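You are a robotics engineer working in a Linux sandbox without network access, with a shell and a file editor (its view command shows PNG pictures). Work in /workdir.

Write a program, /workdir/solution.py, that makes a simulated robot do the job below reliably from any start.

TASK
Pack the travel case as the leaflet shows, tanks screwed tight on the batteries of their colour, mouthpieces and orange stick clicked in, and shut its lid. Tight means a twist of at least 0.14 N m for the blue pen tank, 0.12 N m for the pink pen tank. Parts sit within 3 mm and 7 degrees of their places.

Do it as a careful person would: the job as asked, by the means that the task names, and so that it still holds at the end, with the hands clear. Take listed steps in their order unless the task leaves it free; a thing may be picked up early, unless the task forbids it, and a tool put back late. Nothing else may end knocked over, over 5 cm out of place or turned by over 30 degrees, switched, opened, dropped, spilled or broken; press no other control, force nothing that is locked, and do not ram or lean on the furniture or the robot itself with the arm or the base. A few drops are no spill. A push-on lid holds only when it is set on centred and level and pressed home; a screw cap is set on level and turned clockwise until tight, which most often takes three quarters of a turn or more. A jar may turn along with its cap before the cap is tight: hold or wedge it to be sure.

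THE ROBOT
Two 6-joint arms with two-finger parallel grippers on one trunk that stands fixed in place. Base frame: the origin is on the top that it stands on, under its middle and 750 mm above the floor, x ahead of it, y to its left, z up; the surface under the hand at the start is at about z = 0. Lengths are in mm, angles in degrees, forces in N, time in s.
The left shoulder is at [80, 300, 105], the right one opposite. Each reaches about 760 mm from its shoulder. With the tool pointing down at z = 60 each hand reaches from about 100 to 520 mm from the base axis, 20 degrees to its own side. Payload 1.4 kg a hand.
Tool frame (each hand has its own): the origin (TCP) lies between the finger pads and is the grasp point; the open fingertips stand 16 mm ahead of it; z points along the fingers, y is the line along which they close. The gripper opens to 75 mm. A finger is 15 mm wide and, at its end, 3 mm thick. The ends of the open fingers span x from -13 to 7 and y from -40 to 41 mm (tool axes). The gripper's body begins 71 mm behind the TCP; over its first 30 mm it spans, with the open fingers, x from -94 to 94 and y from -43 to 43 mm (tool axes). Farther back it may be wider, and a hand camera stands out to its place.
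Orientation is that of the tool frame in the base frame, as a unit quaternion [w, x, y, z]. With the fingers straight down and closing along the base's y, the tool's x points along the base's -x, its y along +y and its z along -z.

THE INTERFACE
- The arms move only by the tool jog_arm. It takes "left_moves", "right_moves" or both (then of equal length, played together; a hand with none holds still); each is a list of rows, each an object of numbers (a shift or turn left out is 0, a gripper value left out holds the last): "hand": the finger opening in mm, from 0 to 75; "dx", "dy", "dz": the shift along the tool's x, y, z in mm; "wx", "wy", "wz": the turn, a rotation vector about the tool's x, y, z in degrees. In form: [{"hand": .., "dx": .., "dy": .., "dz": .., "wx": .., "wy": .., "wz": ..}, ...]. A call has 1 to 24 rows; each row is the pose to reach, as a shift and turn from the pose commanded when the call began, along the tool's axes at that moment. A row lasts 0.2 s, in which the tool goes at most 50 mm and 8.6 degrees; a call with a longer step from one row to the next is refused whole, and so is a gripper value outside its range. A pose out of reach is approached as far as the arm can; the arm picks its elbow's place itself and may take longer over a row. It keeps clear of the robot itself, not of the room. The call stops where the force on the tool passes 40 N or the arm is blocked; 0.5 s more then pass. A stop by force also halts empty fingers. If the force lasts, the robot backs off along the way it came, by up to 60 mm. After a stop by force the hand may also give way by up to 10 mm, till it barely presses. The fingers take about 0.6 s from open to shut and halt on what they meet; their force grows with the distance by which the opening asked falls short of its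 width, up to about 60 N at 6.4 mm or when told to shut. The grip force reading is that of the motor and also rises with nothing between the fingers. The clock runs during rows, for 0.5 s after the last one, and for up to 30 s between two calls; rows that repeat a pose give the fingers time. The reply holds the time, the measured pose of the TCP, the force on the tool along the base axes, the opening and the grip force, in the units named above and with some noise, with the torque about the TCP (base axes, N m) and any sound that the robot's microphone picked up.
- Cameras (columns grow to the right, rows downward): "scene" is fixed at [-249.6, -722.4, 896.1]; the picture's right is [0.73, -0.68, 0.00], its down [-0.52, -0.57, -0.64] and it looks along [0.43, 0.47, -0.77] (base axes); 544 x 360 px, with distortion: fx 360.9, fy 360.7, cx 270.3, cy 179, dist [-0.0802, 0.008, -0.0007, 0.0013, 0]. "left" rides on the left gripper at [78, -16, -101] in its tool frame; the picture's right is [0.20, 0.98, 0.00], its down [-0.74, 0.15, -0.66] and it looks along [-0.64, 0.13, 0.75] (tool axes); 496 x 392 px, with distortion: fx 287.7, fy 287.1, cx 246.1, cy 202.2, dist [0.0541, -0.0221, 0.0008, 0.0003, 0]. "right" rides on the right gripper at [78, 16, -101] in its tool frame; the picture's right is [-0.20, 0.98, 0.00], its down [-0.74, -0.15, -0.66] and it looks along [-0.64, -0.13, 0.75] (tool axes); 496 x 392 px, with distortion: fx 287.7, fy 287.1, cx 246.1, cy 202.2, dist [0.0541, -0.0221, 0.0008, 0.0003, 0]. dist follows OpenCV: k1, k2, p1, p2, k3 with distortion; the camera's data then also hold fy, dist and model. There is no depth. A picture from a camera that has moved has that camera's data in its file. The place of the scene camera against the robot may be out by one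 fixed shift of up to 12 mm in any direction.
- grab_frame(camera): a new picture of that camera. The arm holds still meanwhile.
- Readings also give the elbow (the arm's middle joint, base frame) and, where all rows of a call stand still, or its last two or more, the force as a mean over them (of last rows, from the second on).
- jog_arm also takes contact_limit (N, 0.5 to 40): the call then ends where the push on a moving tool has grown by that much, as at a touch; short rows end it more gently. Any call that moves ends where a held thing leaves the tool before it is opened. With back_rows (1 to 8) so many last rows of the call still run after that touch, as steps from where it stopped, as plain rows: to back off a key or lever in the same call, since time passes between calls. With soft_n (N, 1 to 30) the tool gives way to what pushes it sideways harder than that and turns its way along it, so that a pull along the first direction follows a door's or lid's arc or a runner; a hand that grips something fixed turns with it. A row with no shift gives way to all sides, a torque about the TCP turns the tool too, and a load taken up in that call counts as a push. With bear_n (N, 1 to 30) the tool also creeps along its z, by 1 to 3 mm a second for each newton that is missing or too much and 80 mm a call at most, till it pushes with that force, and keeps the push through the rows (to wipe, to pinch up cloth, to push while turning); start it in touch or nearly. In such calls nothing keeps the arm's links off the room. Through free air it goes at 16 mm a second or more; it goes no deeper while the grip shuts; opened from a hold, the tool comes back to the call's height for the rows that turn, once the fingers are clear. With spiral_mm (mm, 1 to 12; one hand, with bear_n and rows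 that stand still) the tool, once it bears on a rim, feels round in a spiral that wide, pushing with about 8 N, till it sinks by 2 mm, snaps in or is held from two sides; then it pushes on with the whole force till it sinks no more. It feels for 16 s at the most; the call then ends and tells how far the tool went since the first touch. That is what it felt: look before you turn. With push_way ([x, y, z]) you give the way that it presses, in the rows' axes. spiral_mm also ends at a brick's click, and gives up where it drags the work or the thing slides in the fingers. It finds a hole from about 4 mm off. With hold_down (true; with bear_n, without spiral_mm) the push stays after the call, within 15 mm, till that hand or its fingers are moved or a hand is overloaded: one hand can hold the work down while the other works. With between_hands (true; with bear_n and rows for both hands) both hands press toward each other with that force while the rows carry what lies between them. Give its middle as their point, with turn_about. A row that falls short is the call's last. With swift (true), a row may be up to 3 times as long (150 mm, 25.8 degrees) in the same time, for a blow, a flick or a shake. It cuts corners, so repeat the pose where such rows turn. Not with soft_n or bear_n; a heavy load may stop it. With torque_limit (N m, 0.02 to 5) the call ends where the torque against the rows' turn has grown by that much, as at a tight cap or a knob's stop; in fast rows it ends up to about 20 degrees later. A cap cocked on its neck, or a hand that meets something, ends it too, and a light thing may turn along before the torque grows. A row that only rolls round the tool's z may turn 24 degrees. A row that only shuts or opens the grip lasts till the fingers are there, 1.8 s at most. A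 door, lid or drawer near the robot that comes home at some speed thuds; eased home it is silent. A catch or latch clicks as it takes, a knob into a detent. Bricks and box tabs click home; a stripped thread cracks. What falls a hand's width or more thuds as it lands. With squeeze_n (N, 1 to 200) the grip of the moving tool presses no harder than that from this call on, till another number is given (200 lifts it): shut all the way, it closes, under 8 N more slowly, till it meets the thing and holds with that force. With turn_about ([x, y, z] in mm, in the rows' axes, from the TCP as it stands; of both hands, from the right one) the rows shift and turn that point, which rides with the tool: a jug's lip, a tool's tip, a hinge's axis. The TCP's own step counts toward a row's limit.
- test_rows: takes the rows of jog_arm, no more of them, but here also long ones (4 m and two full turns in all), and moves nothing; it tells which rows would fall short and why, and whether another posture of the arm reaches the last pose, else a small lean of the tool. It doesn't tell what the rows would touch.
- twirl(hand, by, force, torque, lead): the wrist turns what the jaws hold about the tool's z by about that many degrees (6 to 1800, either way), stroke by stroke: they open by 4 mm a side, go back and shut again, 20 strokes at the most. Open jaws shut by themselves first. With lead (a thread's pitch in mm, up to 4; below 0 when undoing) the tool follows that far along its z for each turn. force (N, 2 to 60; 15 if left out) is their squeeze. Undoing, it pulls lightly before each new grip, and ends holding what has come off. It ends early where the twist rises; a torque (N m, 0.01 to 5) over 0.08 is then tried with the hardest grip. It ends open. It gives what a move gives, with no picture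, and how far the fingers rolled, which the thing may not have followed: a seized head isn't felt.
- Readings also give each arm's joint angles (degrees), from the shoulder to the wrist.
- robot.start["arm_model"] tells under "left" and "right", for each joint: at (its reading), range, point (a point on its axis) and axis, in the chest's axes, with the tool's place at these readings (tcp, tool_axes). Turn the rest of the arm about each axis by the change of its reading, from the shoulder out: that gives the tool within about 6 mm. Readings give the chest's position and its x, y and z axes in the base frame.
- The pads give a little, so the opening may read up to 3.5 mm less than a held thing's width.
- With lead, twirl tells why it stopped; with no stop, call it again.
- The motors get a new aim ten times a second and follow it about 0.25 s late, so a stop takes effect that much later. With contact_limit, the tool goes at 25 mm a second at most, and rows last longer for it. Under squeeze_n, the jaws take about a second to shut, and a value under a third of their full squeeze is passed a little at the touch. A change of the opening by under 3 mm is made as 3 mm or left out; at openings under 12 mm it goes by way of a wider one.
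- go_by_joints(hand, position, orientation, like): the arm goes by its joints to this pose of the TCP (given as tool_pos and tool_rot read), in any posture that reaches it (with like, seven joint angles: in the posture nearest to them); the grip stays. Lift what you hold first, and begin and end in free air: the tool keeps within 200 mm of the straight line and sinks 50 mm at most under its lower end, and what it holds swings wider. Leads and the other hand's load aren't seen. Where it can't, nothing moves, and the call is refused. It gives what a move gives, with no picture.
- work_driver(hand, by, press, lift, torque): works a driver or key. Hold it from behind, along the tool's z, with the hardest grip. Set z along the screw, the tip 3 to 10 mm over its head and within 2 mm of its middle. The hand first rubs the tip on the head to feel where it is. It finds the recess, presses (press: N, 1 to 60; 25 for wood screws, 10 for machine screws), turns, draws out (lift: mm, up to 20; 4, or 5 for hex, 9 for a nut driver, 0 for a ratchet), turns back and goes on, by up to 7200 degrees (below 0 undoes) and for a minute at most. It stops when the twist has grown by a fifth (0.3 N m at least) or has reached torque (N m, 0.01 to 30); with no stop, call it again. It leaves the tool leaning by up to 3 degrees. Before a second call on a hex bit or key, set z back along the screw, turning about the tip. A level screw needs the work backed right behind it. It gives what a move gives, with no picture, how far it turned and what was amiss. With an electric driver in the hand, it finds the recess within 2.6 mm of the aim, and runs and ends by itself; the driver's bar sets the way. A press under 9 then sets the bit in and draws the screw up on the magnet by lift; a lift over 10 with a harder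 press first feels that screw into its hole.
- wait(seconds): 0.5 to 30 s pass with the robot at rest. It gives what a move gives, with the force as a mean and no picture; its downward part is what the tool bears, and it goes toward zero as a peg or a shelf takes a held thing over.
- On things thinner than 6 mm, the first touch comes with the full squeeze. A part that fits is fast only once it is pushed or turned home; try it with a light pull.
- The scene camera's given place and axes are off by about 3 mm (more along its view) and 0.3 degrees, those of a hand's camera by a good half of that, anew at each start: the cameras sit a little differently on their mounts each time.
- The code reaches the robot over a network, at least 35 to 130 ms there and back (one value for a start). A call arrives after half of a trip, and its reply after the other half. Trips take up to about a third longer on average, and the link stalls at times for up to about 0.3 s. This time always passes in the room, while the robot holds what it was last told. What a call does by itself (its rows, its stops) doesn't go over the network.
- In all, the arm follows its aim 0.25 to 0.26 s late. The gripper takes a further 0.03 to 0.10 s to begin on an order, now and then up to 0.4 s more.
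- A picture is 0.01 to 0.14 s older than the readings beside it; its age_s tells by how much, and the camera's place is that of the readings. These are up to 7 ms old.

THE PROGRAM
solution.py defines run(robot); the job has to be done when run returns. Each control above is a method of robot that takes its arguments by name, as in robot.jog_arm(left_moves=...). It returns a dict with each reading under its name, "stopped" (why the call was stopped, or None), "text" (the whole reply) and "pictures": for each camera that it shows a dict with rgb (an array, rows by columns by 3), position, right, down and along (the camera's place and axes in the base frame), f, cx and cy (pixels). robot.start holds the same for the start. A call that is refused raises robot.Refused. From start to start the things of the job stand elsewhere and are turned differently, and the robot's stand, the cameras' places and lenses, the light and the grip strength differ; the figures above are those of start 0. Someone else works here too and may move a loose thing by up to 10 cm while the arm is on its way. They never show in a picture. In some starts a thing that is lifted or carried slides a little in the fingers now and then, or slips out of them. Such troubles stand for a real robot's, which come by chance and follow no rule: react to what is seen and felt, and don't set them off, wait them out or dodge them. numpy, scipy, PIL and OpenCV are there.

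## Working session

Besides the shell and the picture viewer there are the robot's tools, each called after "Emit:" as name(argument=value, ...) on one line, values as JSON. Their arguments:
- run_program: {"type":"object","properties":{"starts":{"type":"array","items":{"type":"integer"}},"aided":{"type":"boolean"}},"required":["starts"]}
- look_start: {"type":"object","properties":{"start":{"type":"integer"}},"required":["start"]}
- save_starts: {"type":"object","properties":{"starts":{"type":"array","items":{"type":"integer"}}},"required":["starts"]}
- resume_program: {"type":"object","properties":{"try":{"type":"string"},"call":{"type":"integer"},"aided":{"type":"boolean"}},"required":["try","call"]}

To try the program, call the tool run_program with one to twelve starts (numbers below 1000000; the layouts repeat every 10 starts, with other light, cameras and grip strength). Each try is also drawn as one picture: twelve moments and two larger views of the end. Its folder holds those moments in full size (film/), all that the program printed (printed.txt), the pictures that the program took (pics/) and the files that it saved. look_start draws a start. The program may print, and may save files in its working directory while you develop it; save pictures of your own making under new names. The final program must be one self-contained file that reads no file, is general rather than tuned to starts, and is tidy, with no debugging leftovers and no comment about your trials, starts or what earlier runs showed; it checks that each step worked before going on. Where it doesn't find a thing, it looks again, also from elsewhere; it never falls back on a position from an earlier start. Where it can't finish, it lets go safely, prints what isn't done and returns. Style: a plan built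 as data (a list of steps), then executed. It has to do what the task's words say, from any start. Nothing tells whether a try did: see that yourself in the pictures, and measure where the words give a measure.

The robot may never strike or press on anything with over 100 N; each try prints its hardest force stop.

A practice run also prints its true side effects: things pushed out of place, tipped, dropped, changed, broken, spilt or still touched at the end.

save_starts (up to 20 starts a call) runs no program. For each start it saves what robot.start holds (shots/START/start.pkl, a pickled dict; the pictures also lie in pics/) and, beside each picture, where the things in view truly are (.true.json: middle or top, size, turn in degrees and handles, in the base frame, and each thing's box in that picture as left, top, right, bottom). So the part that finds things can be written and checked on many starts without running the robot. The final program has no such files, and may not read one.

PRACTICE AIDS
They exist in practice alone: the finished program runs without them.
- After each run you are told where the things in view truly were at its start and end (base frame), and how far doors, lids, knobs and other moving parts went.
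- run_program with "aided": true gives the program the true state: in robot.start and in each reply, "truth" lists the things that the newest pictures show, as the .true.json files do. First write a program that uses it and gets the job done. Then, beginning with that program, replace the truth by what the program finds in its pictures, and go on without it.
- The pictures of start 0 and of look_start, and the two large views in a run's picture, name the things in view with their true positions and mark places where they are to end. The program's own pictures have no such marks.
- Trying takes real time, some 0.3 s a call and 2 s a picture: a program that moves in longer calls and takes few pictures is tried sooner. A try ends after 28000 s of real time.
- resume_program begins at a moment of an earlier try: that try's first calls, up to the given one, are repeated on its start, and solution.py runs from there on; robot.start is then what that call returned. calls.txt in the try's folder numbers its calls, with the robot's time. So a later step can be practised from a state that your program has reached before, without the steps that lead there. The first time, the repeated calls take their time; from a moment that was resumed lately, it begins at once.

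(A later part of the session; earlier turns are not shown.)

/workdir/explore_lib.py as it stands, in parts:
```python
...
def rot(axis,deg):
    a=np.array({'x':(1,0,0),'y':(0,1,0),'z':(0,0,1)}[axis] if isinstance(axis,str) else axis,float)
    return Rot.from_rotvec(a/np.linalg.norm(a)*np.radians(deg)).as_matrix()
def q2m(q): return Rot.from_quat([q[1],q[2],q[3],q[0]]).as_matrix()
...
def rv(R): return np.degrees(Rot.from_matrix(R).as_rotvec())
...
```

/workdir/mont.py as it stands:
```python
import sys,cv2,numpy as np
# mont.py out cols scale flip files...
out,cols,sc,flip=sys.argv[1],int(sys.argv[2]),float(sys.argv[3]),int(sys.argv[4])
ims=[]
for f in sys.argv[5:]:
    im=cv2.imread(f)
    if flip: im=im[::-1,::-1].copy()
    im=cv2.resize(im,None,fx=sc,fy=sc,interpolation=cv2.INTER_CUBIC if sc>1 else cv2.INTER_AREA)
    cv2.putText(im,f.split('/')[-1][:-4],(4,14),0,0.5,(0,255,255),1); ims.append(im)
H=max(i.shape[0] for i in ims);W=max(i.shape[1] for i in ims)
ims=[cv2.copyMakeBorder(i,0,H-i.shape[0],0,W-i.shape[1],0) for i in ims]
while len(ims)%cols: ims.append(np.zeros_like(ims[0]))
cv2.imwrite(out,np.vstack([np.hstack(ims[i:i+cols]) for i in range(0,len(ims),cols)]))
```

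```bash
cd /workdir; grep move runs/005_start1/printed.txt | head -10; P=runs/005_start1/pics; ls $P/*.png | xargs -n1 basename | tr '\n' ' '; python3 mont.py v/a.png 4 1 1 $(ls $P/*left.png | sed -n 3,10p); python3 mont.py v/b.png 4 0.95 1 $(ls $P/*left.png | sed -n 11,17p) $(ls $P/*right.png | sed -n 2,10p)
```

```text
1 left move [300 150 230] err [-0.3 -0.4 -0.2] [0.5 0.5 0. ] F [-0.6, 1.1, 0.4] q [49.5, -25.0, 0.0, 112.0, 50.8, 128.5, 33.8] None []
3 left move [400 200 250] err [-1.2  0.8  3.5] [-0.4 -0.9 -0. ] F [-0.3, -1.4, -0.1] q [27.6, -29.5, 0.0, 128.2, 7.1, 116.6, 7.7] None []
5 left move [400 110 250] err [ 0.2  0.7 -3.9] [ 0.2  0.1 -0. ] F [-1.5, 1.7, -2.4] q [44.7, -15.9, 0.0, 119.8, 6.9, 132.8, 14.3] None []
7 left move [400   0 250] err [ 0.9 -0.3  1.1] [-0.1 -0.  -0.1] F [-1.3, 3.9, -1.9] q [57.4, 3.8, 0.0, 99.7, 12.9, 144.4, 22.0] None []
9 left move [385   0 190] err [ 0.7 -0.7  2. ] [-0.1 -0.  -0.1] F [-0.9, -1.5, 1.0] q [59.6, 3.7, 0.0, 112.9, 1.2, 146.3, 23.8] None []
11 left move [385 110 190] err [-1.2 -0.7 -3.2] [0.1 0.5 0.4] F [3.0, -4.0, 0.6] q [47.6, -16.3, 0.0, 133.0, -4.0, 135.8, 16.5] None []
13 left move [385 210 190] err [1.  0.2 2.1] [-0.5 -0.2  0.1] F [3.1, -3.3, 1.3] q [26.8, -33.1, 0.0, 143.2, -3.7, 115.7, 7.8] None []
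15 left move [345 170 115] err [-0.2  2.3 -0.2] [ 0.2 -0.  -0.3] F [0.3, 2.2, -1.9] q [41.7, -29.7, 0.0, 154.2, -8.6, 128.5, 16.5] None []
17 left move [345  10 115] err [ -4.   48.7 -13.7] [17.6  2.3  1.4] F [0.2, 13.3, 3.0] q [62.3, 3.5, 0.0, 126.8, 8.6, 151.5, 26.4] None []
19 left move [300  50 160] err [  0.2 -30.6   8.8] [-16.9  -2.2  -1.5] F [0.9, -4.7, 2.4] q [55.3, -7.5, 0.0, 110.2, 38.2, 114.6, 51.2] None []
000_left.png 000_right.png 000_scene.png 002_left.png 004_left.png 006_left.png 009_left.png 011_left.png 013_left.png 016_left.png 018_left.png 020_left.png 023_left.png 025_left.png 027_left.png 029_left.png 032_left.png 034_left.png 036_left.png 040_right.png 042_right.png 044_right.png 047_right.png 049_right.png 051_right.png 053_right.png 056_right.png 058_right.png 059_scene.png 
```

View /workdir/v/a.png

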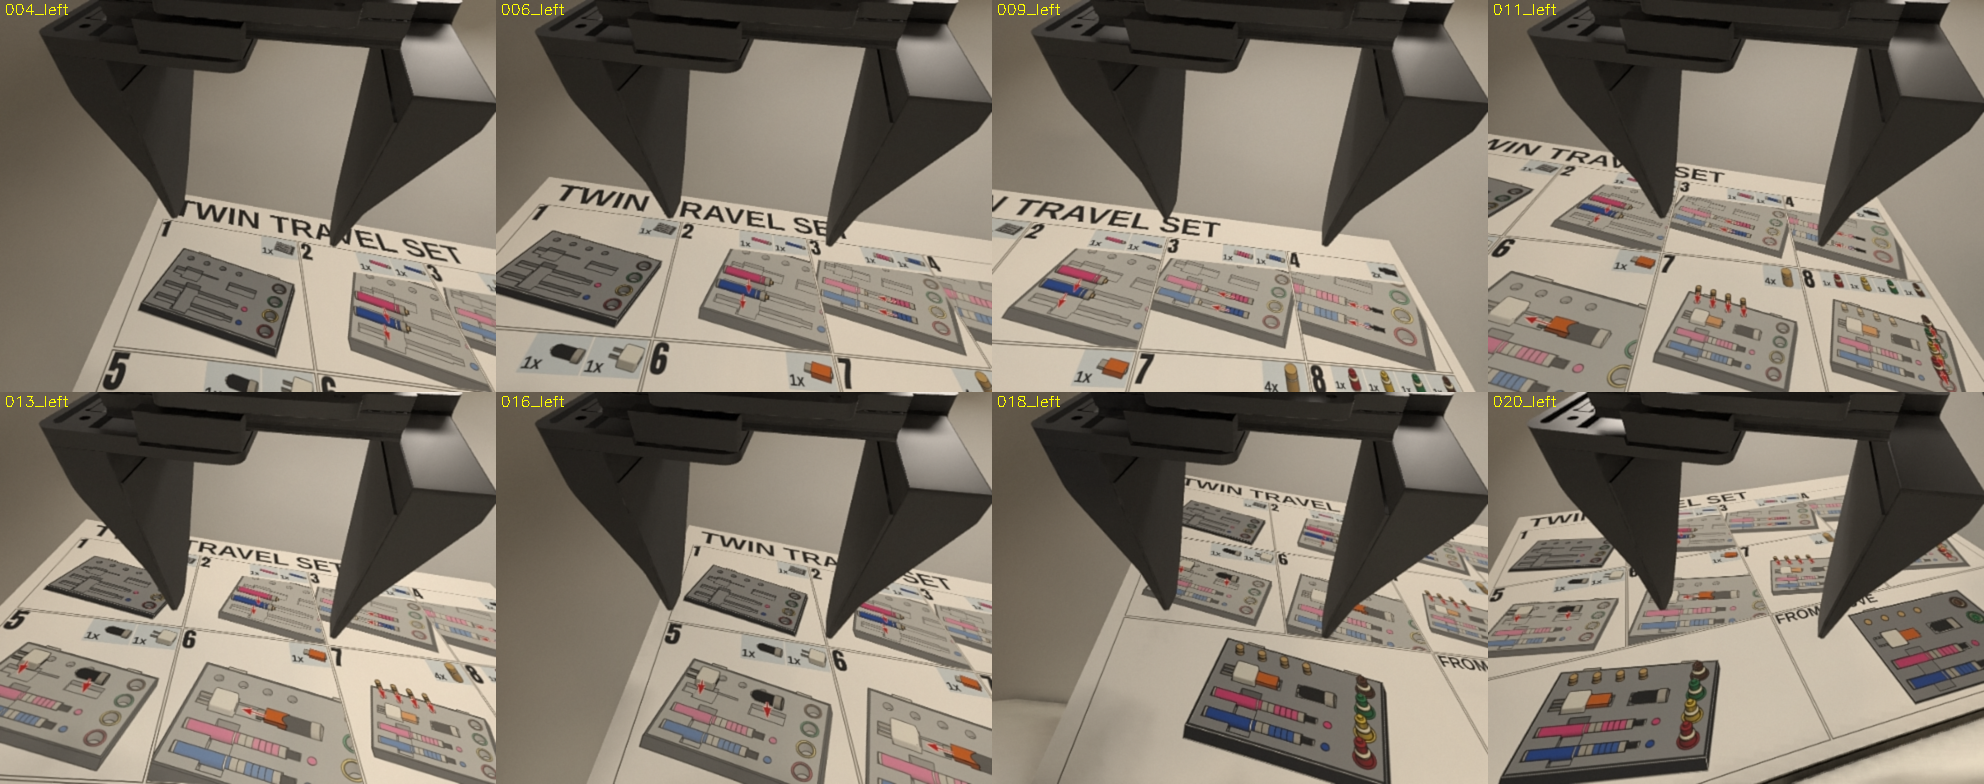

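View /workdir/v/b.png

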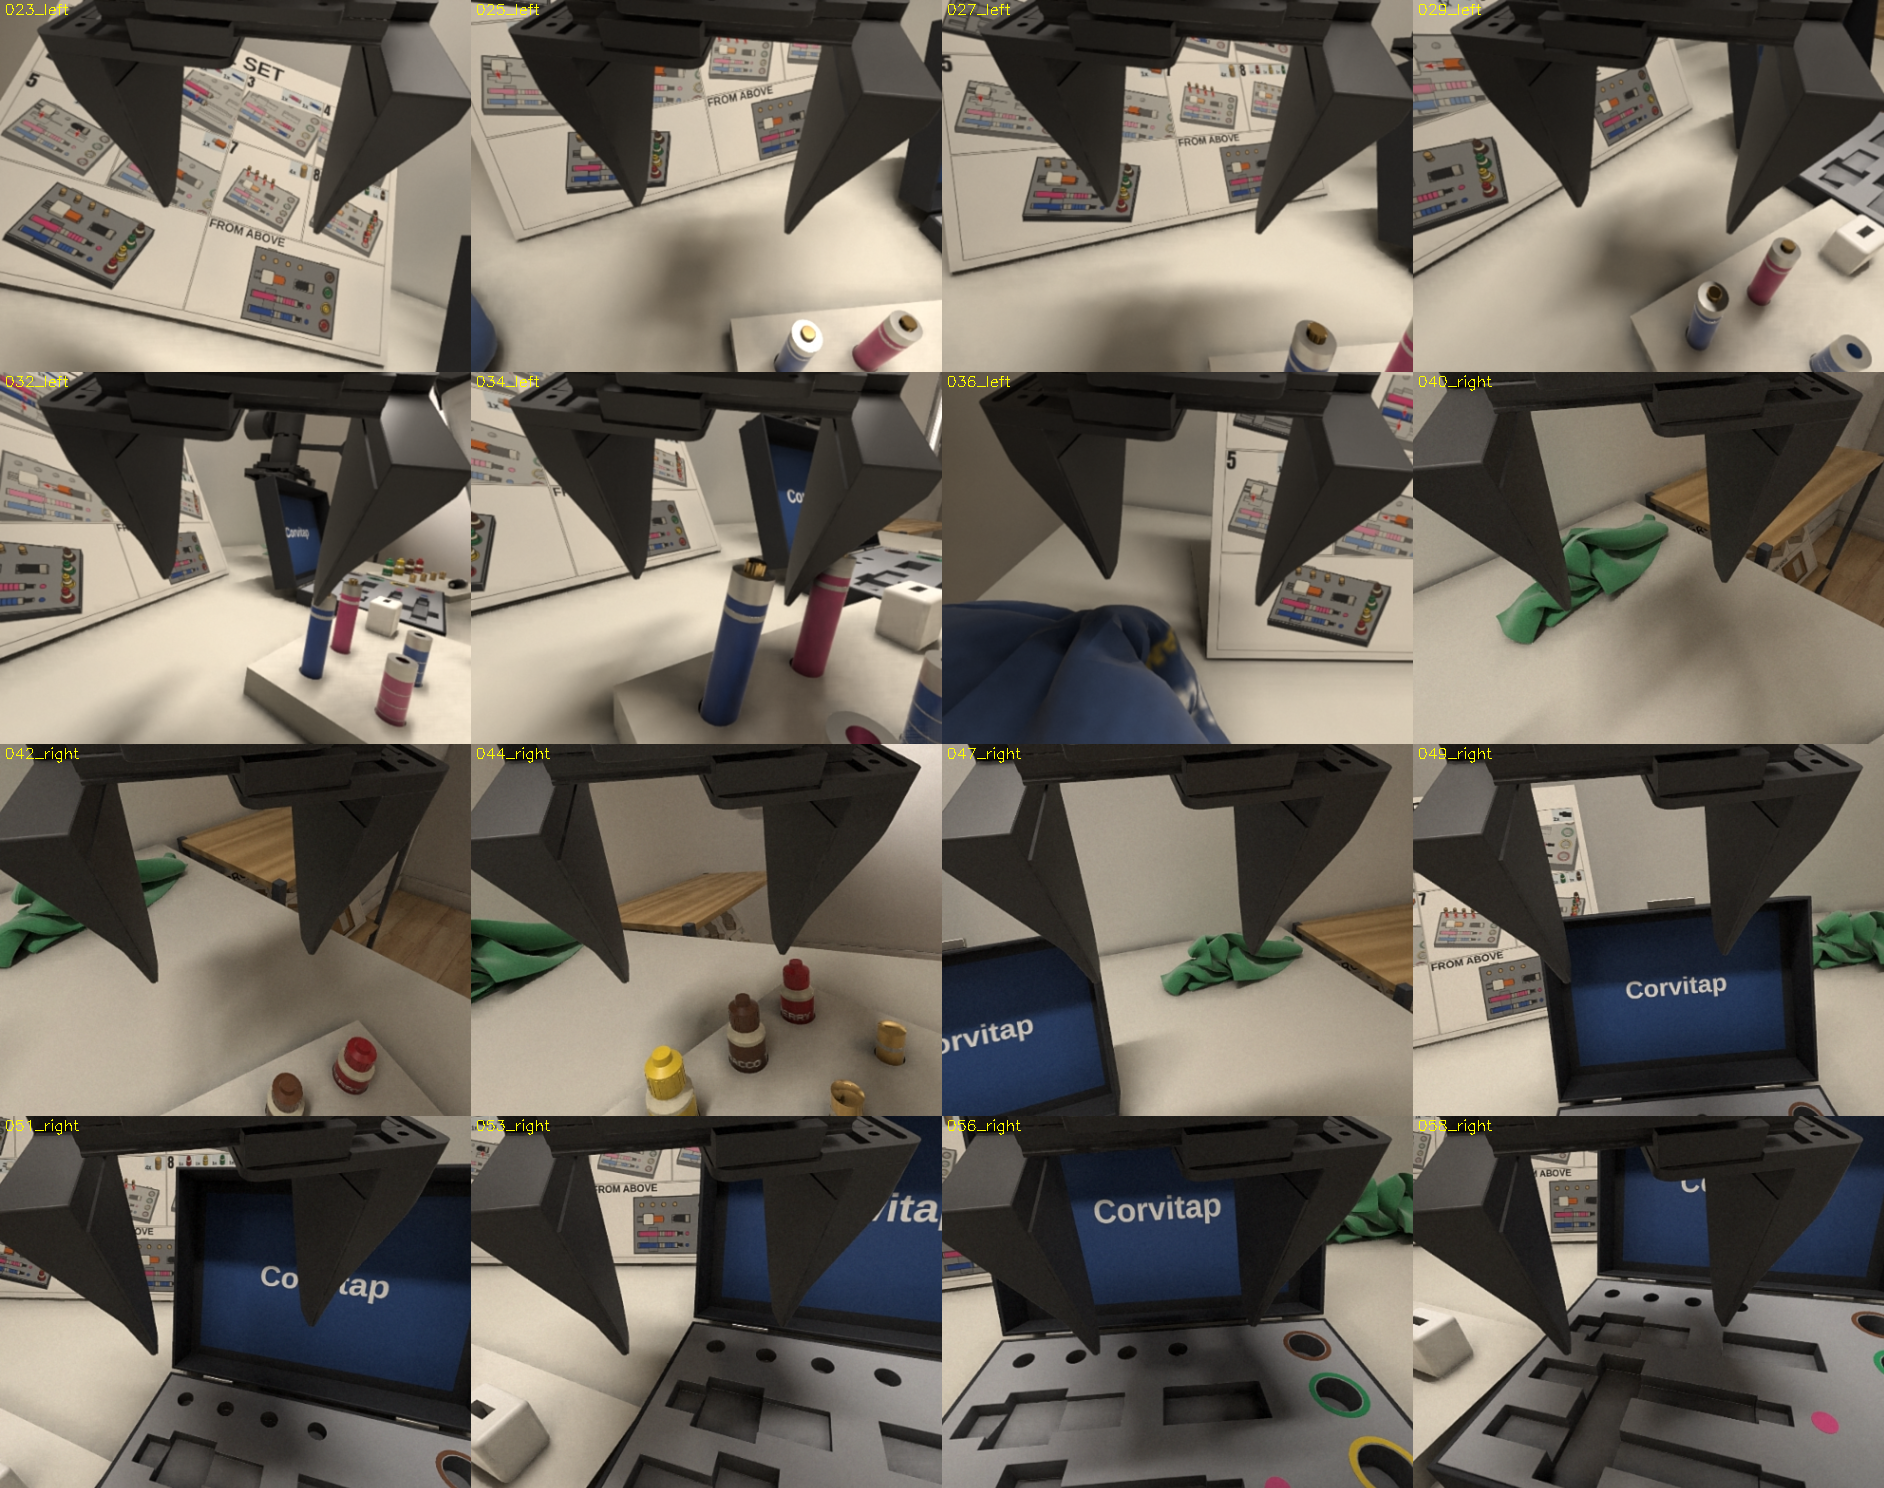

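View /workdir/runs/005_start1/film.png

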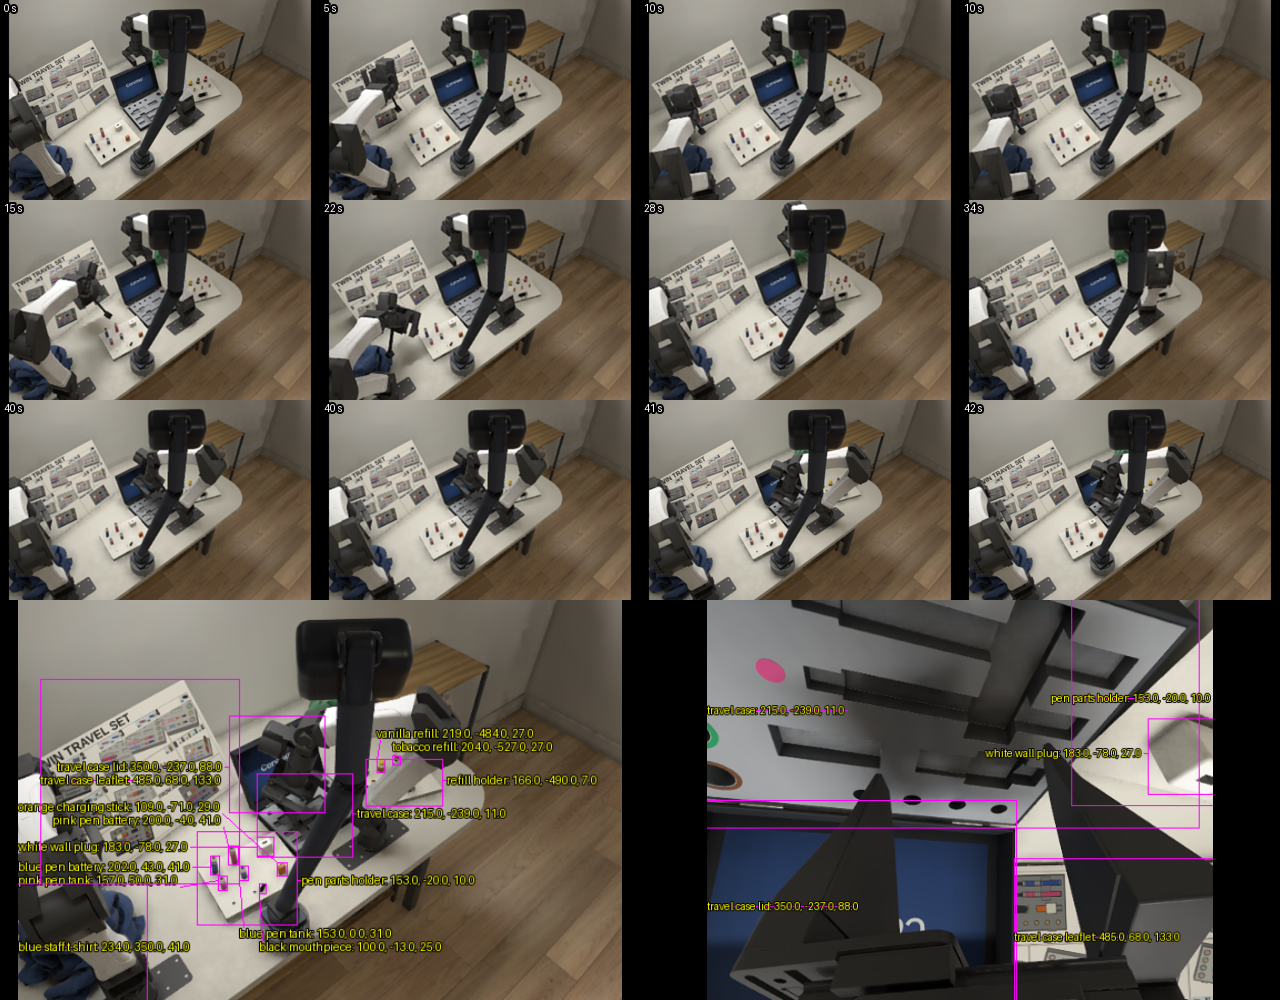

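```bash
cd /workdir
cat > kin_fit.py <<'E'
import pickle,numpy as np
from scipy.optimize import least_squares
from explore_lib import *
D=[]
for run in ['004_start1','005_start1']:
    st,log=pickle.load(open(f'runs/{run}/log.pkl','rb'))
    for n,k,r in log:
        if 'left_tool_pos' in r:
            for h in('left','right'): D.append((h,np.array(r[h+'_joint angles']),np.array(r[h+'_tool_pos']),q2m(r[h+'_tool_rot'])))
def fk(h,q,P):
    s=1 if h=='left' else -1
    q=np.delete(q,2)
    R=rot('z',-s*q[0]); p=np.array([60,300*s,P[0]])+R@[20,0,0]
    R=R@rot('y',q[1]); p=p+R@[0,0,P[1]]
    R=R@rot('y',q[2]); p=p+R@[P[2],0,P[3]]
    R=R@rot('y',q[3]); p=p+R@[0,0,P[4]]
    R=R@rot('x',-s*(q[4]-90))
    R=R@rot('z',-s*q[5]); p=p+R@[P[5],P[7]*s,P[6]]
    return p,R
def res(P):
    return np.concatenate([fk(h,q,P)[0]-p for h,q,p,R in D])
o=least_squares(res,[105,264,-60,245,74,44,166,0]); print(o.x.round(2),np.abs(o.fun).max(),o.fun.std())
print(np.abs([rv(fk(h,q,o.x)[1]@R.T) for h,q,p,R in D]).max(0))
for i,(n,k,r) in enumerate(log):
    if n=='grab_frame' and k['camera']!='scene' and i%6==1:
        h=k['camera'];c=r['pictures'][h]; l=log[i-1][2]; p=np.array(l[h+'_tool_pos']);R=q2m(l[h+'_tool_rot'])
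        print(h,(R.T@(c['position']-p)).round(1),(R.T@c['right']).round(3),(R.T@c['along']).round(3),c['age_s'])
import glob
for i in range(10):
    d=pickle.load(open(f'shots/{i}/start.pkl','rb'))
    o=[]
    for h in('left','right'):
        c=d['pictures'][h];m=d['arm_model'][h];p=np.array(d[h+'_tool_pos']);R=np.array(m['tool_axes']).T
        o+=[(R.T@(c['position']-p)).round(1),(R.T@c['along']).round(3)]
    print(*o,c['cx'],c['cy'],c['fy'],c['dist'][:2])
E
python3 kin_fit.py
```

```text
[ 1.0515e+02  2.6359e+02 -6.0080e+01  2.4497e+02  7.3980e+01  4.3990e+01
  1.6617e+02  1.0000e-02] 0.6783558890912218 0.1768069599891651
[0.12995598 0.14216197 0.1667944 ]
left [  78.   -15.6 -100.5] [ 0.201  0.98  -0.002] [-0.644  0.133  0.753] 0.025
left [  78.1  -15.4 -100.7] [ 0.201  0.98  -0.001] [-0.643  0.132  0.754] 0.023
left [  78.1  -15.4 -100.7] [0.201 0.98  0.   ] [-0.644  0.132  0.754] 0.03
left [  78.2  -15.5 -100.4] [ 0.202  0.979 -0.001] [-0.645  0.134  0.752] 0.03
left [  77.9  -16.  -100.7] [ 0.2    0.98  -0.001] [-0.642  0.132  0.755] 0.04
left [  78.2  -15.7 -100.5] [ 0.202  0.979 -0.001] [-0.643  0.134  0.754] 0.041
[  77.6  -15.7 -100.3] [-0.642  0.132  0.755] [  77.7   16.7 -100.9] [-0.642 -0.134  0.755] 246.1 202.2 287.1 [ 0.0541 -0.0221]
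[  77.6  -15.5 -100.5] [-0.643  0.135  0.754] [  77.4   16.4 -100.8] [-0.644 -0.132  0.754] 246.1 202.2 287.1 [ 0.0541 -0.0221]
[  77.4  -15.4 -100.3] [-0.643  0.135  0.754] [  77.5   16.5 -100.9] [-0.644 -0.132  0.754] 246.1 202.2 287.1 [ 0.0541 -0.0221]
[  77.5  -16.3 -100.6] [-0.643  0.133  0.754] [  77.6   15.3 -101.1] [-0.643 -0.134  0.754] 246.1 202.2 287.1 [ 0.0541 -0.0221]
[  77.3  -15.9 -100. ] [-0.643  0.133  0.754] [  77.6   16.3 -100.9] [-0.643 -0.133  0.754] 246.1 202.2 287.1 [ 0.0541 -0.0221]
[  78.3  -16.2 -100. ] [-0.643  0.133  0.754] [  78.1   16.1 -101.2] [-0.643 -0.133  0.754] 246.1 202.2 287.1 [ 0.0541 -0.0221]
[  77.1  -16.6 -100. ] [-0.641  0.134  0.756] [  77.4   15.9 -101.2] [-0.641 -0.132  0.756] 246.1 202.2 287.1 [ 0.0541 -0.0221]
[  77.7  -15.5 -100.2] [-0.644  0.134  0.754] [  77.8   16.6 -101. ] [-0.644 -0.132  0.754] 246.1 202.2 287.1 [ 0.0541 -0.0221]
[  77.8  -15.4 -100.3] [-0.643  0.134  0.754] [  77.7   16.7 -101. ] [-0.643 -0.133  0.754] 246.1 202.2 287.1 [ 0.0541 -0.0221]
[  77.8  -15.8 -100.1] [-0.644  0.132  0.754] [  78.5   15.9 -101. ] [-0.644 -0.134  0.753] 246.1 202.2 287.1 [ 0.0541 -0.0221]
```

```bash
cd /workdir; mkdir -p src exp; cat > src/a_kin.py <<'E'
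import math

import cv2
import numpy as np
from scipy.optimize import least_squares
from scipy.spatial.transform import Rotation

# ---------------------------------------------------------------- geometry

X, Y, Z = np.eye(3)


def vec(*a):
    return np.array(a, float)


def unit(v):
    return np.asarray(v, float) / np.linalg.norm(v)


def turn(w):
    """Rotation matrix of a rotation vector in degrees."""
    return cv2.Rodrigues(np.radians(np.asarray(w, float)))[0]


def turn_of(R):
    """Rotation vector, in degrees, of a rotation matrix."""
    return np.degrees(Rotation.from_matrix(R).as_rotvec())


def frame(p=(0, 0, 0), R=None):
    T = np.eye(4)
    T[:3, 3] = p
    if R is not None:
        T[:3, :3] = R
    return T


def spin(axis, deg):
    return frame(R=turn(np.asarray(axis, float) * deg))


def shift(x=0.0, y=0.0, z=0.0):
    return frame((x, y, z))


def inv(T):
    return frame(-T[:3, :3].T @ T[:3, 3], T[:3, :3].T)


def apply(T, pts):
    return np.asarray(pts, float) @ T[:3, :3].T + T[:3, 3]


def twist(v):
    return frame(v[:3], turn(v[3:6]))


def twist_of(T):
    return np.r_[T[:3, 3], turn_of(T[:3, :3])]


def blend(A, B, f):
    return A @ twist(twist_of(inv(A) @ B) * f)


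def wrap(deg):
    return (deg + 180.0) % 360.0 - 180.0


def yaw_of(T):
    return math.degrees(math.atan2(T[1, 0], T[0, 0]))


def pointing(p, yaw=0.0, pitch=0.0, roll=0.0):
    """Tool pose: fingers down, leaned forward by pitch, headed by yaw, rolled about themselves."""
    return frame(p) @ spin(Z, yaw) @ spin(Y, 180 - pitch) @ spin(Z, roll)


# ---------------------------------------------------------------- arm model

SIDE = {"left": 1.0, "right": -1.0}
JOINT_LOW = vec(-148, -88, 2, -88, 2, -118)
JOINT_HIGH = vec(173, 118, 175, 88, 178, 118)
UPPER_ARM, FOREARM, WRIST = 264.0, (-60.0, 245.0), 74.0
HAND = vec(44.0, 0.0, 166.0)


def links(hand, q):
    """Frames of the six links and, last, of the tool."""
    s = SIDE[hand]
    steps = [shift(60, 300 * s, 105) @ spin(Z, -s * q[0]),
             shift(20) @ spin(Y, q[1]),
             shift(z=UPPER_ARM) @ spin(Y, q[2]),
             shift(FOREARM[0], 0, FOREARM[1]) @ spin(Y, q[3]),
             shift(z=WRIST) @ spin(X, -s * (q[4] - 90)),
             spin(Z, -s * q[5]),
             frame(HAND)]
    out = [steps[0]]
    for step in steps[1:]:
        out.append(out[-1] @ step)
    return out


def forward(hand, q):
    return links(hand, q)[-1]


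def joint_axes(hand, L):
    s = SIDE[hand]
    return np.array([-s * L[0][:3, 2], L[1][:3, 1], L[2][:3, 1], L[3][:3, 1], -s * L[4][:3, 0], -s * L[5][:3, 2]])


def jacobian(hand, q):
    """Tool speed (mm) and turn (rad), in base axes, for a radian of each joint."""
    L = links(hand, q)
    axes = joint_axes(hand, L)
    arms = L[6][:3, 3] - np.array([T[:3, 3] for T in L[:6]])
    return np.vstack([np.cross(axes, arms).T, axes.T])


def inverse(hand, T):
    """Joint angles for a tool pose, or None if it is too far; the joints' ranges aren't applied."""
    s = SIDE[hand]
    w = apply(T, -HAND) - vec(60, 300 * s, 105)
    heading = math.degrees(math.atan2(w[1], w[0]))
    R = turn(-Z * heading) @ T[:3, :3]
    lean = math.degrees(math.atan2(R[0, 2], R[2, 2]))
    lean = (lean + 45) % 360 - 45
    side = math.degrees(math.asin(np.clip(-R[1, 2], -1, 1)))
    roll = math.degrees(math.atan2(R[1, 0], R[1, 1]))
    r = math.hypot(w[0], w[1]) - 20 - WRIST * math.sin(math.radians(lean))
    h = w[2] - WRIST * math.cos(math.radians(lean))
    fore = math.hypot(*FOREARM)
    c = (r * r + h * h - UPPER_ARM ** 2 - fore ** 2) / (2 * UPPER_ARM * fore)
    if abs(c) > 1:
        return None
    bend = math.acos(c)
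    q2 = math.degrees(math.atan2(r, h) - math.atan2(fore * math.sin(bend), UPPER_ARM + fore * math.cos(bend)))
    q3 = math.degrees(bend - math.atan2(*FOREARM))
    return vec(-s * heading, q2, q3, lean - q2 - q3, 90 - s * side, -s * roll)


def joint_room(q):
    """Degrees left to the nearest joint stop."""
    return -999.0 if q is None else float(min((q - JOINT_LOW).min(), (JOINT_HIGH - q).min()))
E
cat > src/x_bot.py <<'E'

import pickle
MOUNT={h:frame((77.7,-15.9*s,-100.5),np.array([[0.2005*s,0.9797,0],[-0.739,0.1513*s,-0.6565],[-0.6432,0.1316*s,0.7543]]).T) for h,s in SIDE.items()}
def rdpose(r,h):
    q=r[h+'_tool_rot']; return frame(r[h+'_tool_pos'],Rotation.from_quat([q[1],q[2],q[3],q[0]]).as_matrix())
def rdq(r,h): return np.delete(np.array(r[h+'_joint angles']),2)
class Bot:
    def __init__(s,robot):
        s.r=robot; s.last=robot.start; s.log=[]; s.cmd={h:rdpose(s.last,h) for h in SIDE}
    def pose(s,h): return rdpose(s.last,h)
    def call(s,name,**k):
        r=getattr(s.r,name)(**k)
        if 'left_tool_pos' in r: s.last=r
        s.log.append([name,k,r,{h:T.copy() for h,T in s.cmd.items()}]); return r
    def play(s,h,poses,hand=None,**k):
        for i in range(0,len(poses),24):
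            ch=poses[i:i+24]; A=inv(s.cmd[h])
            rows=[dict(zip(('dx','dy','dz','wx','wy','wz'),map(float,twist_of(A@T)))) for T in ch]
            if hand is not None:
                for r in rows: r['hand']=hand
            s.cmd[h]=ch[-1]
            r=s.call('jog_arm',**{h+'_moves':rows},**k)
            ex=[v for a,v in r.items() if 'reach' in a]
            if r['stopped'] or ex: print(len(s.log),h,r['stopped'],ex)
        return r
    def line(s,h,T,step=30,ang=7):
        d=twist_of(inv(s.cmd[h])@T); n=max(1,math.ceil(np.linalg.norm(d[:3])/step),math.ceil(np.linalg.norm(d[3:])/ang))
        return [blend(s.cmd[h],T,(i+1)/n) for i in range(n)]
    def move(s,h,T,hand=None,step=30,ang=7,**k):
        assert joint_room(inverse(h,T))>0,(h,T,inverse(h,T))
        return s.play(h,s.line(h,T,step,ang),hand,**k)
    def jmove(s,h,T,hand=None,**k):
        q0=inverse(h,s.cmd[h]); q1=inverse(h,T); assert joint_room(q1)>0,(h,T,q1)
        n=max(1,math.ceil(np.abs(q1-q0).max()/6))
        while True:
            P=[forward(h,q0+(q1-q0)*i/n) for i in range(n+1)]
            d=np.array([twist_of(inv(a)@b) for a,b in zip(P,P[1:])])
            if np.linalg.norm(d[:,:3],axis=1).max()<35 and np.linalg.norm(d[:,3:],axis=1).max()<8: break
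            n+=1
        return s.play(h,P[1:],hand,**k)
    def grab(s,c): return s.call('grab_frame',camera=c)['pictures'][c]
    def save(s): pickle.dump((s.r.start,s.log),open('log.pkl','wb'))
E
cat src/a_kin.py src/x_bot.py > xl.py; python3 - <<'E'
from xl import *
rng=np.random.default_rng(0)
for h in SIDE:
    for i in range(200):
        q=vec(30,10,100,30,90,0)+rng.uniform(-1,1,6)*vec(60,25,40,50,60,110)
        assert np.abs(inverse(h,forward(h,q))-q).max()<1e-6,(q,inverse(h,forward(h,q)))
print('max z for right arm, tool heading radial; rows pitch, cols radius')
for pitch in (-30,-20,-10,0,10,20,30):
    o=[]
    for r in (60,100,140,180,220,260,300,350,400,450):
        zs=[z for z in range(0,500,5) if joint_room(inverse('right',pointing((60+r,-300,z),0,pitch)))>1]
        o.append(f'{min(zs)}-{max(zs)}' if zs else '-')
    print(pitch,o)
E
```

```text
max z for right arm, tool heading radial; rows pitch, cols radius
-30 ['0-95', '0-100', '0-95', '0-85', '0-70', '0-45', '0-5', '-', '-', '-']
-20 ['0-100', '0-110', '0-115', '0-115', '0-105', '0-90', '0-65', '0-20', '-', '-']
-10 ['0-110', '0-125', '0-135', '0-140', '0-140', '0-130', '0-115', '0-85', '0-35', '-']
0 ['0-115', '0-145', '0-160', '0-170', '0-175', '0-170', '0-160', '0-140', '0-105', '0-45']
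10 ['0-125', '0-160', '0-185', '0-200', '0-210', '0-210', '0-210', '0-195', '0-170', '0-125']
20 ['0-140', '0-185', '0-215', '0-235', '0-250', '0-255', '0-255', '0-245', '0-225', '0-190']
30 ['10-160', '0-220', '0-255', '0-275', '0-290', '0-300', '0-300', '0-295', '0-280', '0-250']
```

```bash
cd /workdir; cat > exp/e1.py <<'E'
def views(b,h,targets,n,yaws,zs,rng,xmax=400,pitches=(-12,20)):
    out=[]
    while len(out)<n:
        t=vec(*targets[rng.integers(len(targets))]); R=pointing((0,0,0),rng.uniform(*yaws),rng.uniform(*pitches),0)@spin(X,rng.uniform(-12,12))
        C=R@MOUNT[h]; d=C[:3,:3]@unit((0,-0.3,1)); z=rng.uniform(*zs)
        k=(t[2]-(z+C[2,3]))/d[2]; p=t-d*k-C[:3,3]
        T=frame(p,R[:3,:3])
        if p[0]>xmax or joint_room(inverse(h,T))<4: continue
        c=(T@MOUNT[h])[:3,3]
        if math.hypot(c[0]-60,c[1]-300*SIDE[h])<90 or math.hypot(c[0],c[1])<100: continue
        out.append(T)
    out.sort(key=lambda T:inverse(h,T)[5])
    for T in out: b.jmove(h,T); b.grab(h)
def run(robot):
    b=Bot(robot); rng=np.random.default_rng(1)
    try:
        b.jmove('right',pointing((420,-420,170),-15,15)); b.jmove('right',pointing((250,-480,190),-40,15))
        views(b,'right',[(166,-490,14),(190,-500,14)],10,(-110,10),(85,170),rng)
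        b.jmove('right',pointing((220,-400,190),-30,15)); b.jmove('right',pointing((210,-220,170),20,10))
        views(b,'right',[(216,-208,22),(216,-160,22),(216,-250,22),(190,-208,22)],26,(-70,110),(75,160),rng,235)
        b.jmove('right',pointing((200,-100,170),50,10))
        views(b,'right',[(165,50,20),(180,85,20)],8,(10,120),(115,160),rng)
        b.jmove('right',pointing((200,-100,170),50,10));b.jmove('right',pointing((200,-400,170),-40,10)); b.jmove('right',pointing((200,-560,170),-60,10))
        views(b,'left',[(165,50,20),(180,85,20),(165,0,20)],14,(-130,30),(110,165),rng)
        b.jmove('left',pointing((200,-50,170),-70,15))
        views(b,'left',[(216,-208,22),(216,-160,22)],10,(-130,-10),(100,160),rng,235,(0,30))
        b.jmove('left',pointing((200,-50,170),-70,15))
        b.jmove('left',pointing((250,100,150),-45,0))
        b.jmove('right',pointing((200,-400,220),-30,25)); b.jmove('right',pointing((190,-110,260),70,65))
        b.grab('right')
        for yw in (0,45-5,-90,-135):
            b.jmove('left',pointing((250,110,150),yw,0)); b.grab('right')
    finally: b.save()
E
cat src/a_kin.py src/x_bot.py exp/e1.py > solution.py
cat > fake.py <<'E'
# dry run of solution.py: perfect arm, no pictures
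import pickle,sys,runpy,numpy as np
from xl import *
class Fake:
    def __init__(s,i): s.start=pickle.load(open(f'shots/{i}/start.pkl','rb')); s.n=0
    def jog_arm(s,**k): s.n+=1; return dict(s.start)
    def wait(s,**k): s.n+=1; return dict(s.start)
    def grab_frame(s,camera): s.n+=1; return {'pictures':s.start['pictures']}
f=Fake(sys.argv[1]); runpy.run_path('solution.py')['run'](f); print('ok',f.n)
E
python3 fake.py 1; rm -f log.pkl
```

```text
ok 158
```

Emit:
run_program(starts=[1])

```text
start 1: the program ran to its end; ended at 149 s after 158 calls; force stops 0; side effects: none; picture: runs/006_start1/film.png
truly, at the start (base frame, mm): travel case middle [216.0, -208.0, 11.0], turned -93.0 degrees; blue pen battery middle [215.0, 110.0, 41.0], turned -90.0 degrees; pink pen battery middle [215.0, 60.0, 41.0], turned -90.0 degrees; white wall plug middle [205.0, -15.0, 27.0], turned -180.0 degrees; short car plug middle [119.0, -474.0, 21.0], turned 161.0 degrees; tobacco refill middle [204.0, -527.0, 27.0], turned -109.0 degrees; brass pen coil middle [173.0, -468.0, 18.0], turned -109.0 degrees; vanilla refill middle [219.0, -484.0, 27.0], turned -109.0 degrees; brass pen coil middle [158.0, -511.0, 18.0], turned -109.0 degrees; cherry refill middle [189.0, -571.0, 27.0], turned -109.0 degrees; brass pen coil middle [143.0, -555.0, 18.0], turned -109.0 degrees; blue pen tank middle [168.0, 60.0, 31.0], turned -90.0 degrees; black mouthpiece middle [120.0, 110.0, 24.0], turned -90.0 degrees; pink pen tank middle [168.0, 110.0, 31.0], turned -90.0 degrees; black mouthpiece middle [120.0, 60.0, 24.0], turned -90.0 degrees; orange charging stick middle [130.0, -15.0, 29.0], turned 180.0 degrees
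truly, at the end (base frame, mm): travel case middle [216.0, -208.0, 11.0], turned -93.0 degrees; blue pen battery middle [215.0, 110.0, 41.0], turned -90.0 degrees; pink pen battery middle [215.0, 60.0, 41.0], turned -90.0 degrees; white wall plug middle [205.0, -15.0, 27.0], turned -180.0 degrees; tobacco refill middle [204.0, -527.0, 27.0], turned -109.0 degrees; brass pen coil middle [187.0, -424.0, 18.0], turned -109.0 degrees; brass pen coil middle [173.0, -468.0, 18.0], turned -109.0 degrees; vanilla refill middle [219.0, -484.0, 27.0], turned -109.0 degrees; brass pen coil middle [158.0, -511.0, 18.0], turned -109.0 degrees; cherry refill middle [189.0, -571.0, 27.0], turned -109.0 degrees; blue pen tank middle [168.0, 60.0, 31.0], turned -90.0 degrees; black mouthpiece middle [120.0, 110.0, 24.0], turned -90.0 degrees; pink pen tank middle [168.0, 110.0, 31.0], turned -90.0 degrees; black mouthpiece middle [120.0, 60.0, 24.0], turned -90.0 degrees; orange charging stick middle [130.0, -15.0, 29.0], turned 180.0 degrees; pen parts holder middle [170.0, 40.0, 10.0], turned -90.0 degrees
```

```bash
cd /workdir; cat > ld.py <<'E'
from xl import *
import glob,sys
np.set_printoptions(precision=2,suppress=True,linewidth=170)
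def load(n):
    d=glob.glob(f'runs/{int(n):03d}_*')[0]; st,log=pickle.load(open(d+'/log.pkl','rb'))
    pics=[];last=st
    for i,e in enumerate(log):
        r=e[2]
        if 'left_tool_pos' in r: last=r
        if e[0]=='grab_frame':
            h=e[1]['camera']; p=dict(r['pictures'][h]); p['hand']=h; p['rd']=last; p['i']=i; p['truth']=r.get('truth')
            p['T']=frame(p['position'],Rotation.from_matrix(np.array([p['right'],p['down'],p['along']]).T).as_matrix())
            p['cmd']=e[3] if len(e)>3 else None
            pics.append(p)
    return st,log,pics
def mont(ims,cols,out='v/a.png',sc=1,labels=None,flip=False):
    o=[]
    for i,im in enumerate(ims):
        im=np.ascontiguousarray(im[::-1,::-1,::-1] if flip else im[:,:,::-1])
        if sc!=1: im=cv2.resize(im,None,fx=sc,fy=sc,interpolation=cv2.INTER_CUBIC if sc>1 else cv2.INTER_AREA)
        if labels is not None: cv2.putText(im,str(labels[i]),(3,13),0,0.45,(0,255,255),1)
        o.append(im)
    H=max(i.shape[0] for i in o);W=max(i.shape[1] for i in o)
    o=[cv2.copyMakeBorder(i,0,H-i.shape[0],0,W-i.shape[1],0) for i in o]
    while len(o)%cols: o.append(np.zeros_like(o[0]))
    cv2.imwrite(out,np.vstack([np.hstack(o[i:i+cols]) for i in range(0,len(o),cols)]))
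E
python3 - <<'E'
from ld import *
st,log,P=load(6); print(len(P))
ids=[1,5,11,14,17,20,23,27,31,37,46,50,61,68,70,71]
mont([P[i]['rgb'] for i in ids],4,labels=ids,sc=0.8,flip=True)
E
```

```text
73
```

View /workdir/v/a.png

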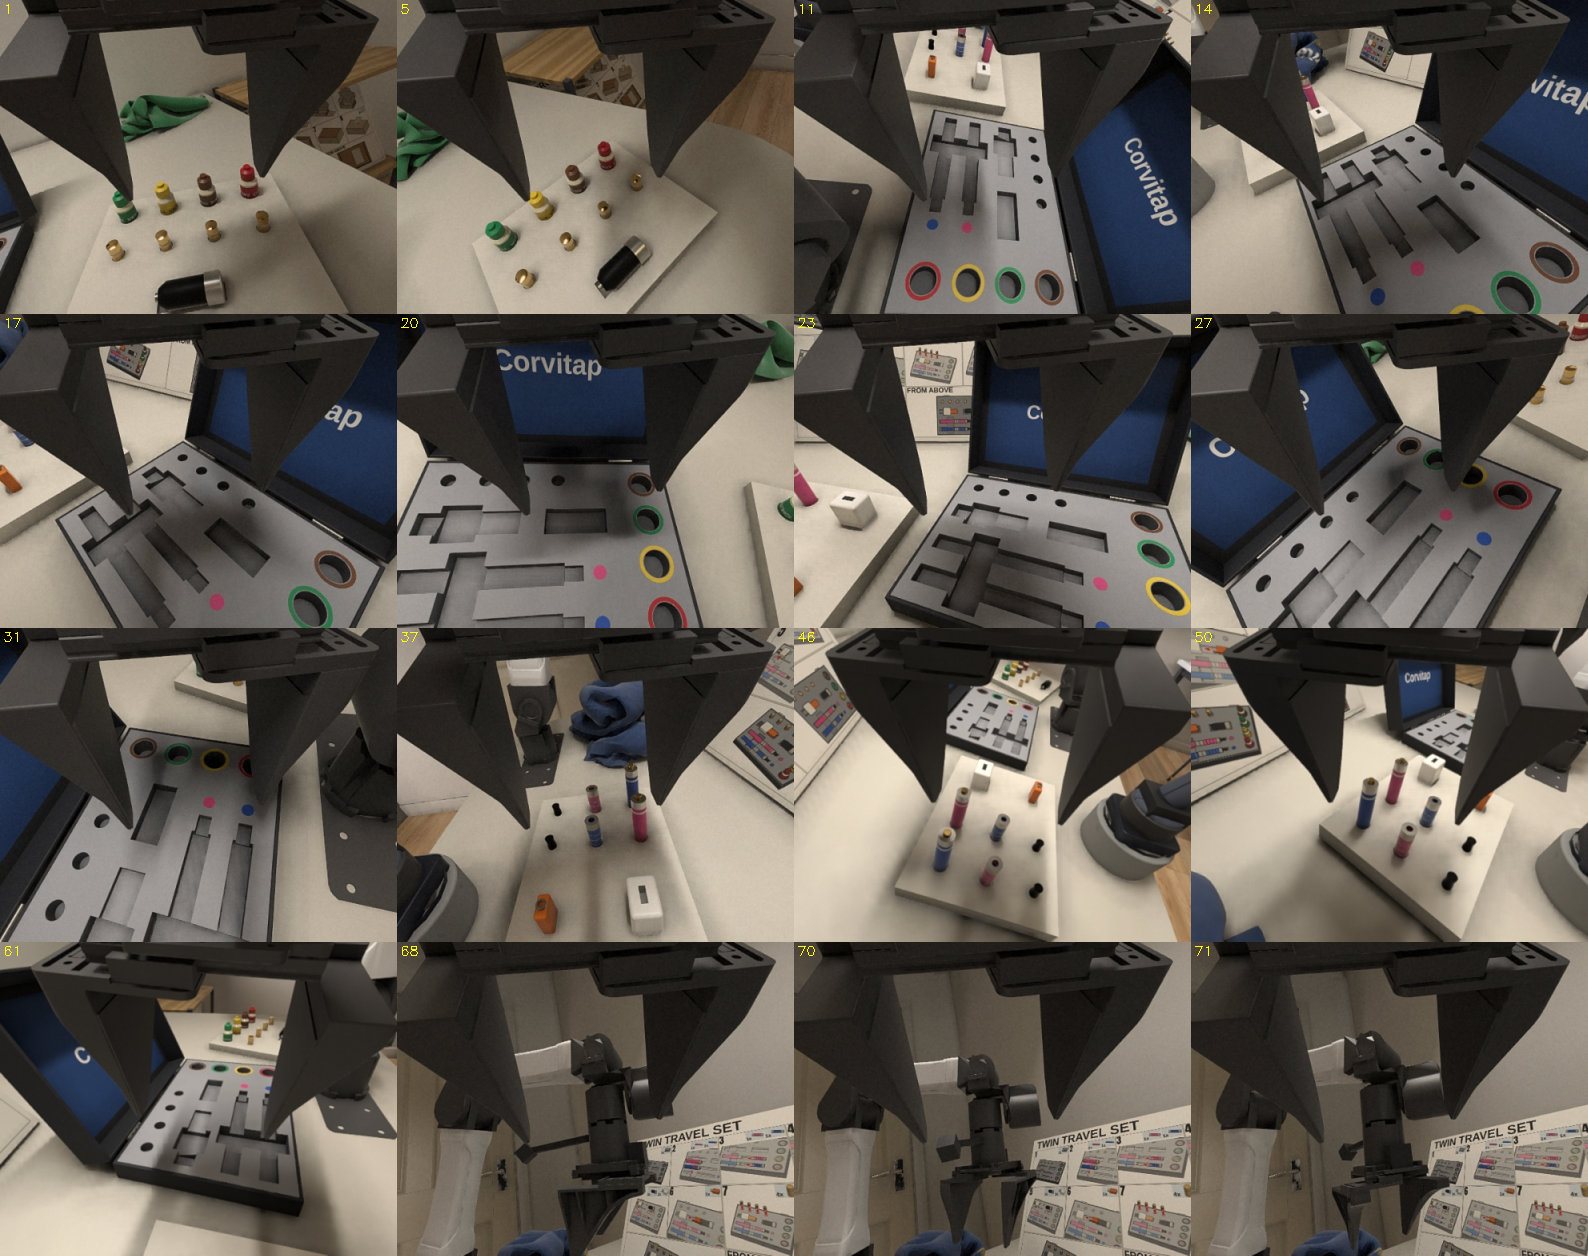

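```bash
cd /workdir; cat >> ld.py <<'E'
def proj(p,Tc,pts):
    c=apply(inv(Tc),pts); x=c[...,0]/c[...,2]; y=c[...,1]/c[...,2]; r2=x*x+y*y; k1,k2,p1,p2,k3=p['dist']
    d=1+r2*(k1+r2*(k2+r2*k3))
    return np.stack([p['f']*(x*d+2*p1*x*y+p2*(r2+2*x*x))+p['cx'],p['fy']*(y*d+p1*(r2+2*y*y)+2*p2*x*y)+p['cy']],-1)
def rectify(p,Tc,T,xr,yr,z,s=3):
    gx,gy=np.meshgrid(np.arange(xr[0],xr[1],1/s),np.arange(yr[1],yr[0],-1/s))
    uv=proj(p,Tc,apply(T,np.stack([gx,gy,gx*0+z],-1))).astype(np.float32)
    return cv2.remap(p['rgb'],uv[...,0],uv[...,1],cv2.INTER_CUBIC)
def grid(im,xr,yr,s,step=10):
    im=im.copy()
    for x in range(int(math.ceil(xr[0]/step))*step,int(xr[1]),step):
        u=int((x-xr[0])*s); cv2.line(im,(u,0),(u,6),(255,255,0),1)
        if x%(2*step)==0: cv2.putText(im,str(x),(u-10,18),0,0.38,(255,255,0),1)
        for y in range(int(math.ceil(yr[0]/step))*step,int(yr[1]),step):
            v=int((yr[1]-y)*s)
            if v<im.shape[0] and u<im.shape[1]: im[v,u]=(255,255,0)
    for y in range(int(math.ceil(yr[0]/step))*step,int(yr[1]),step):
        v=int((yr[1]-y)*s); cv2.line(im,(0,v),(6,v),(255,255,0),1)
        if y%(2*step)==0: cv2.putText(im,str(y),(8,v+4),0,0.38,(255,255,0),1)
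    return im
E
python3 - <<'E'
from ld import *
st,log,P=load(6)
T=shift(216,-208)@spin(Z,-93)
xr,yr=(-135,135),(-100,100)
mont([grid(rectify(P[i],P[i]['T'],T,xr,yr,22,3),xr,yr,3) for i in (11,31)],2)
E
```

```text
(no output)
```

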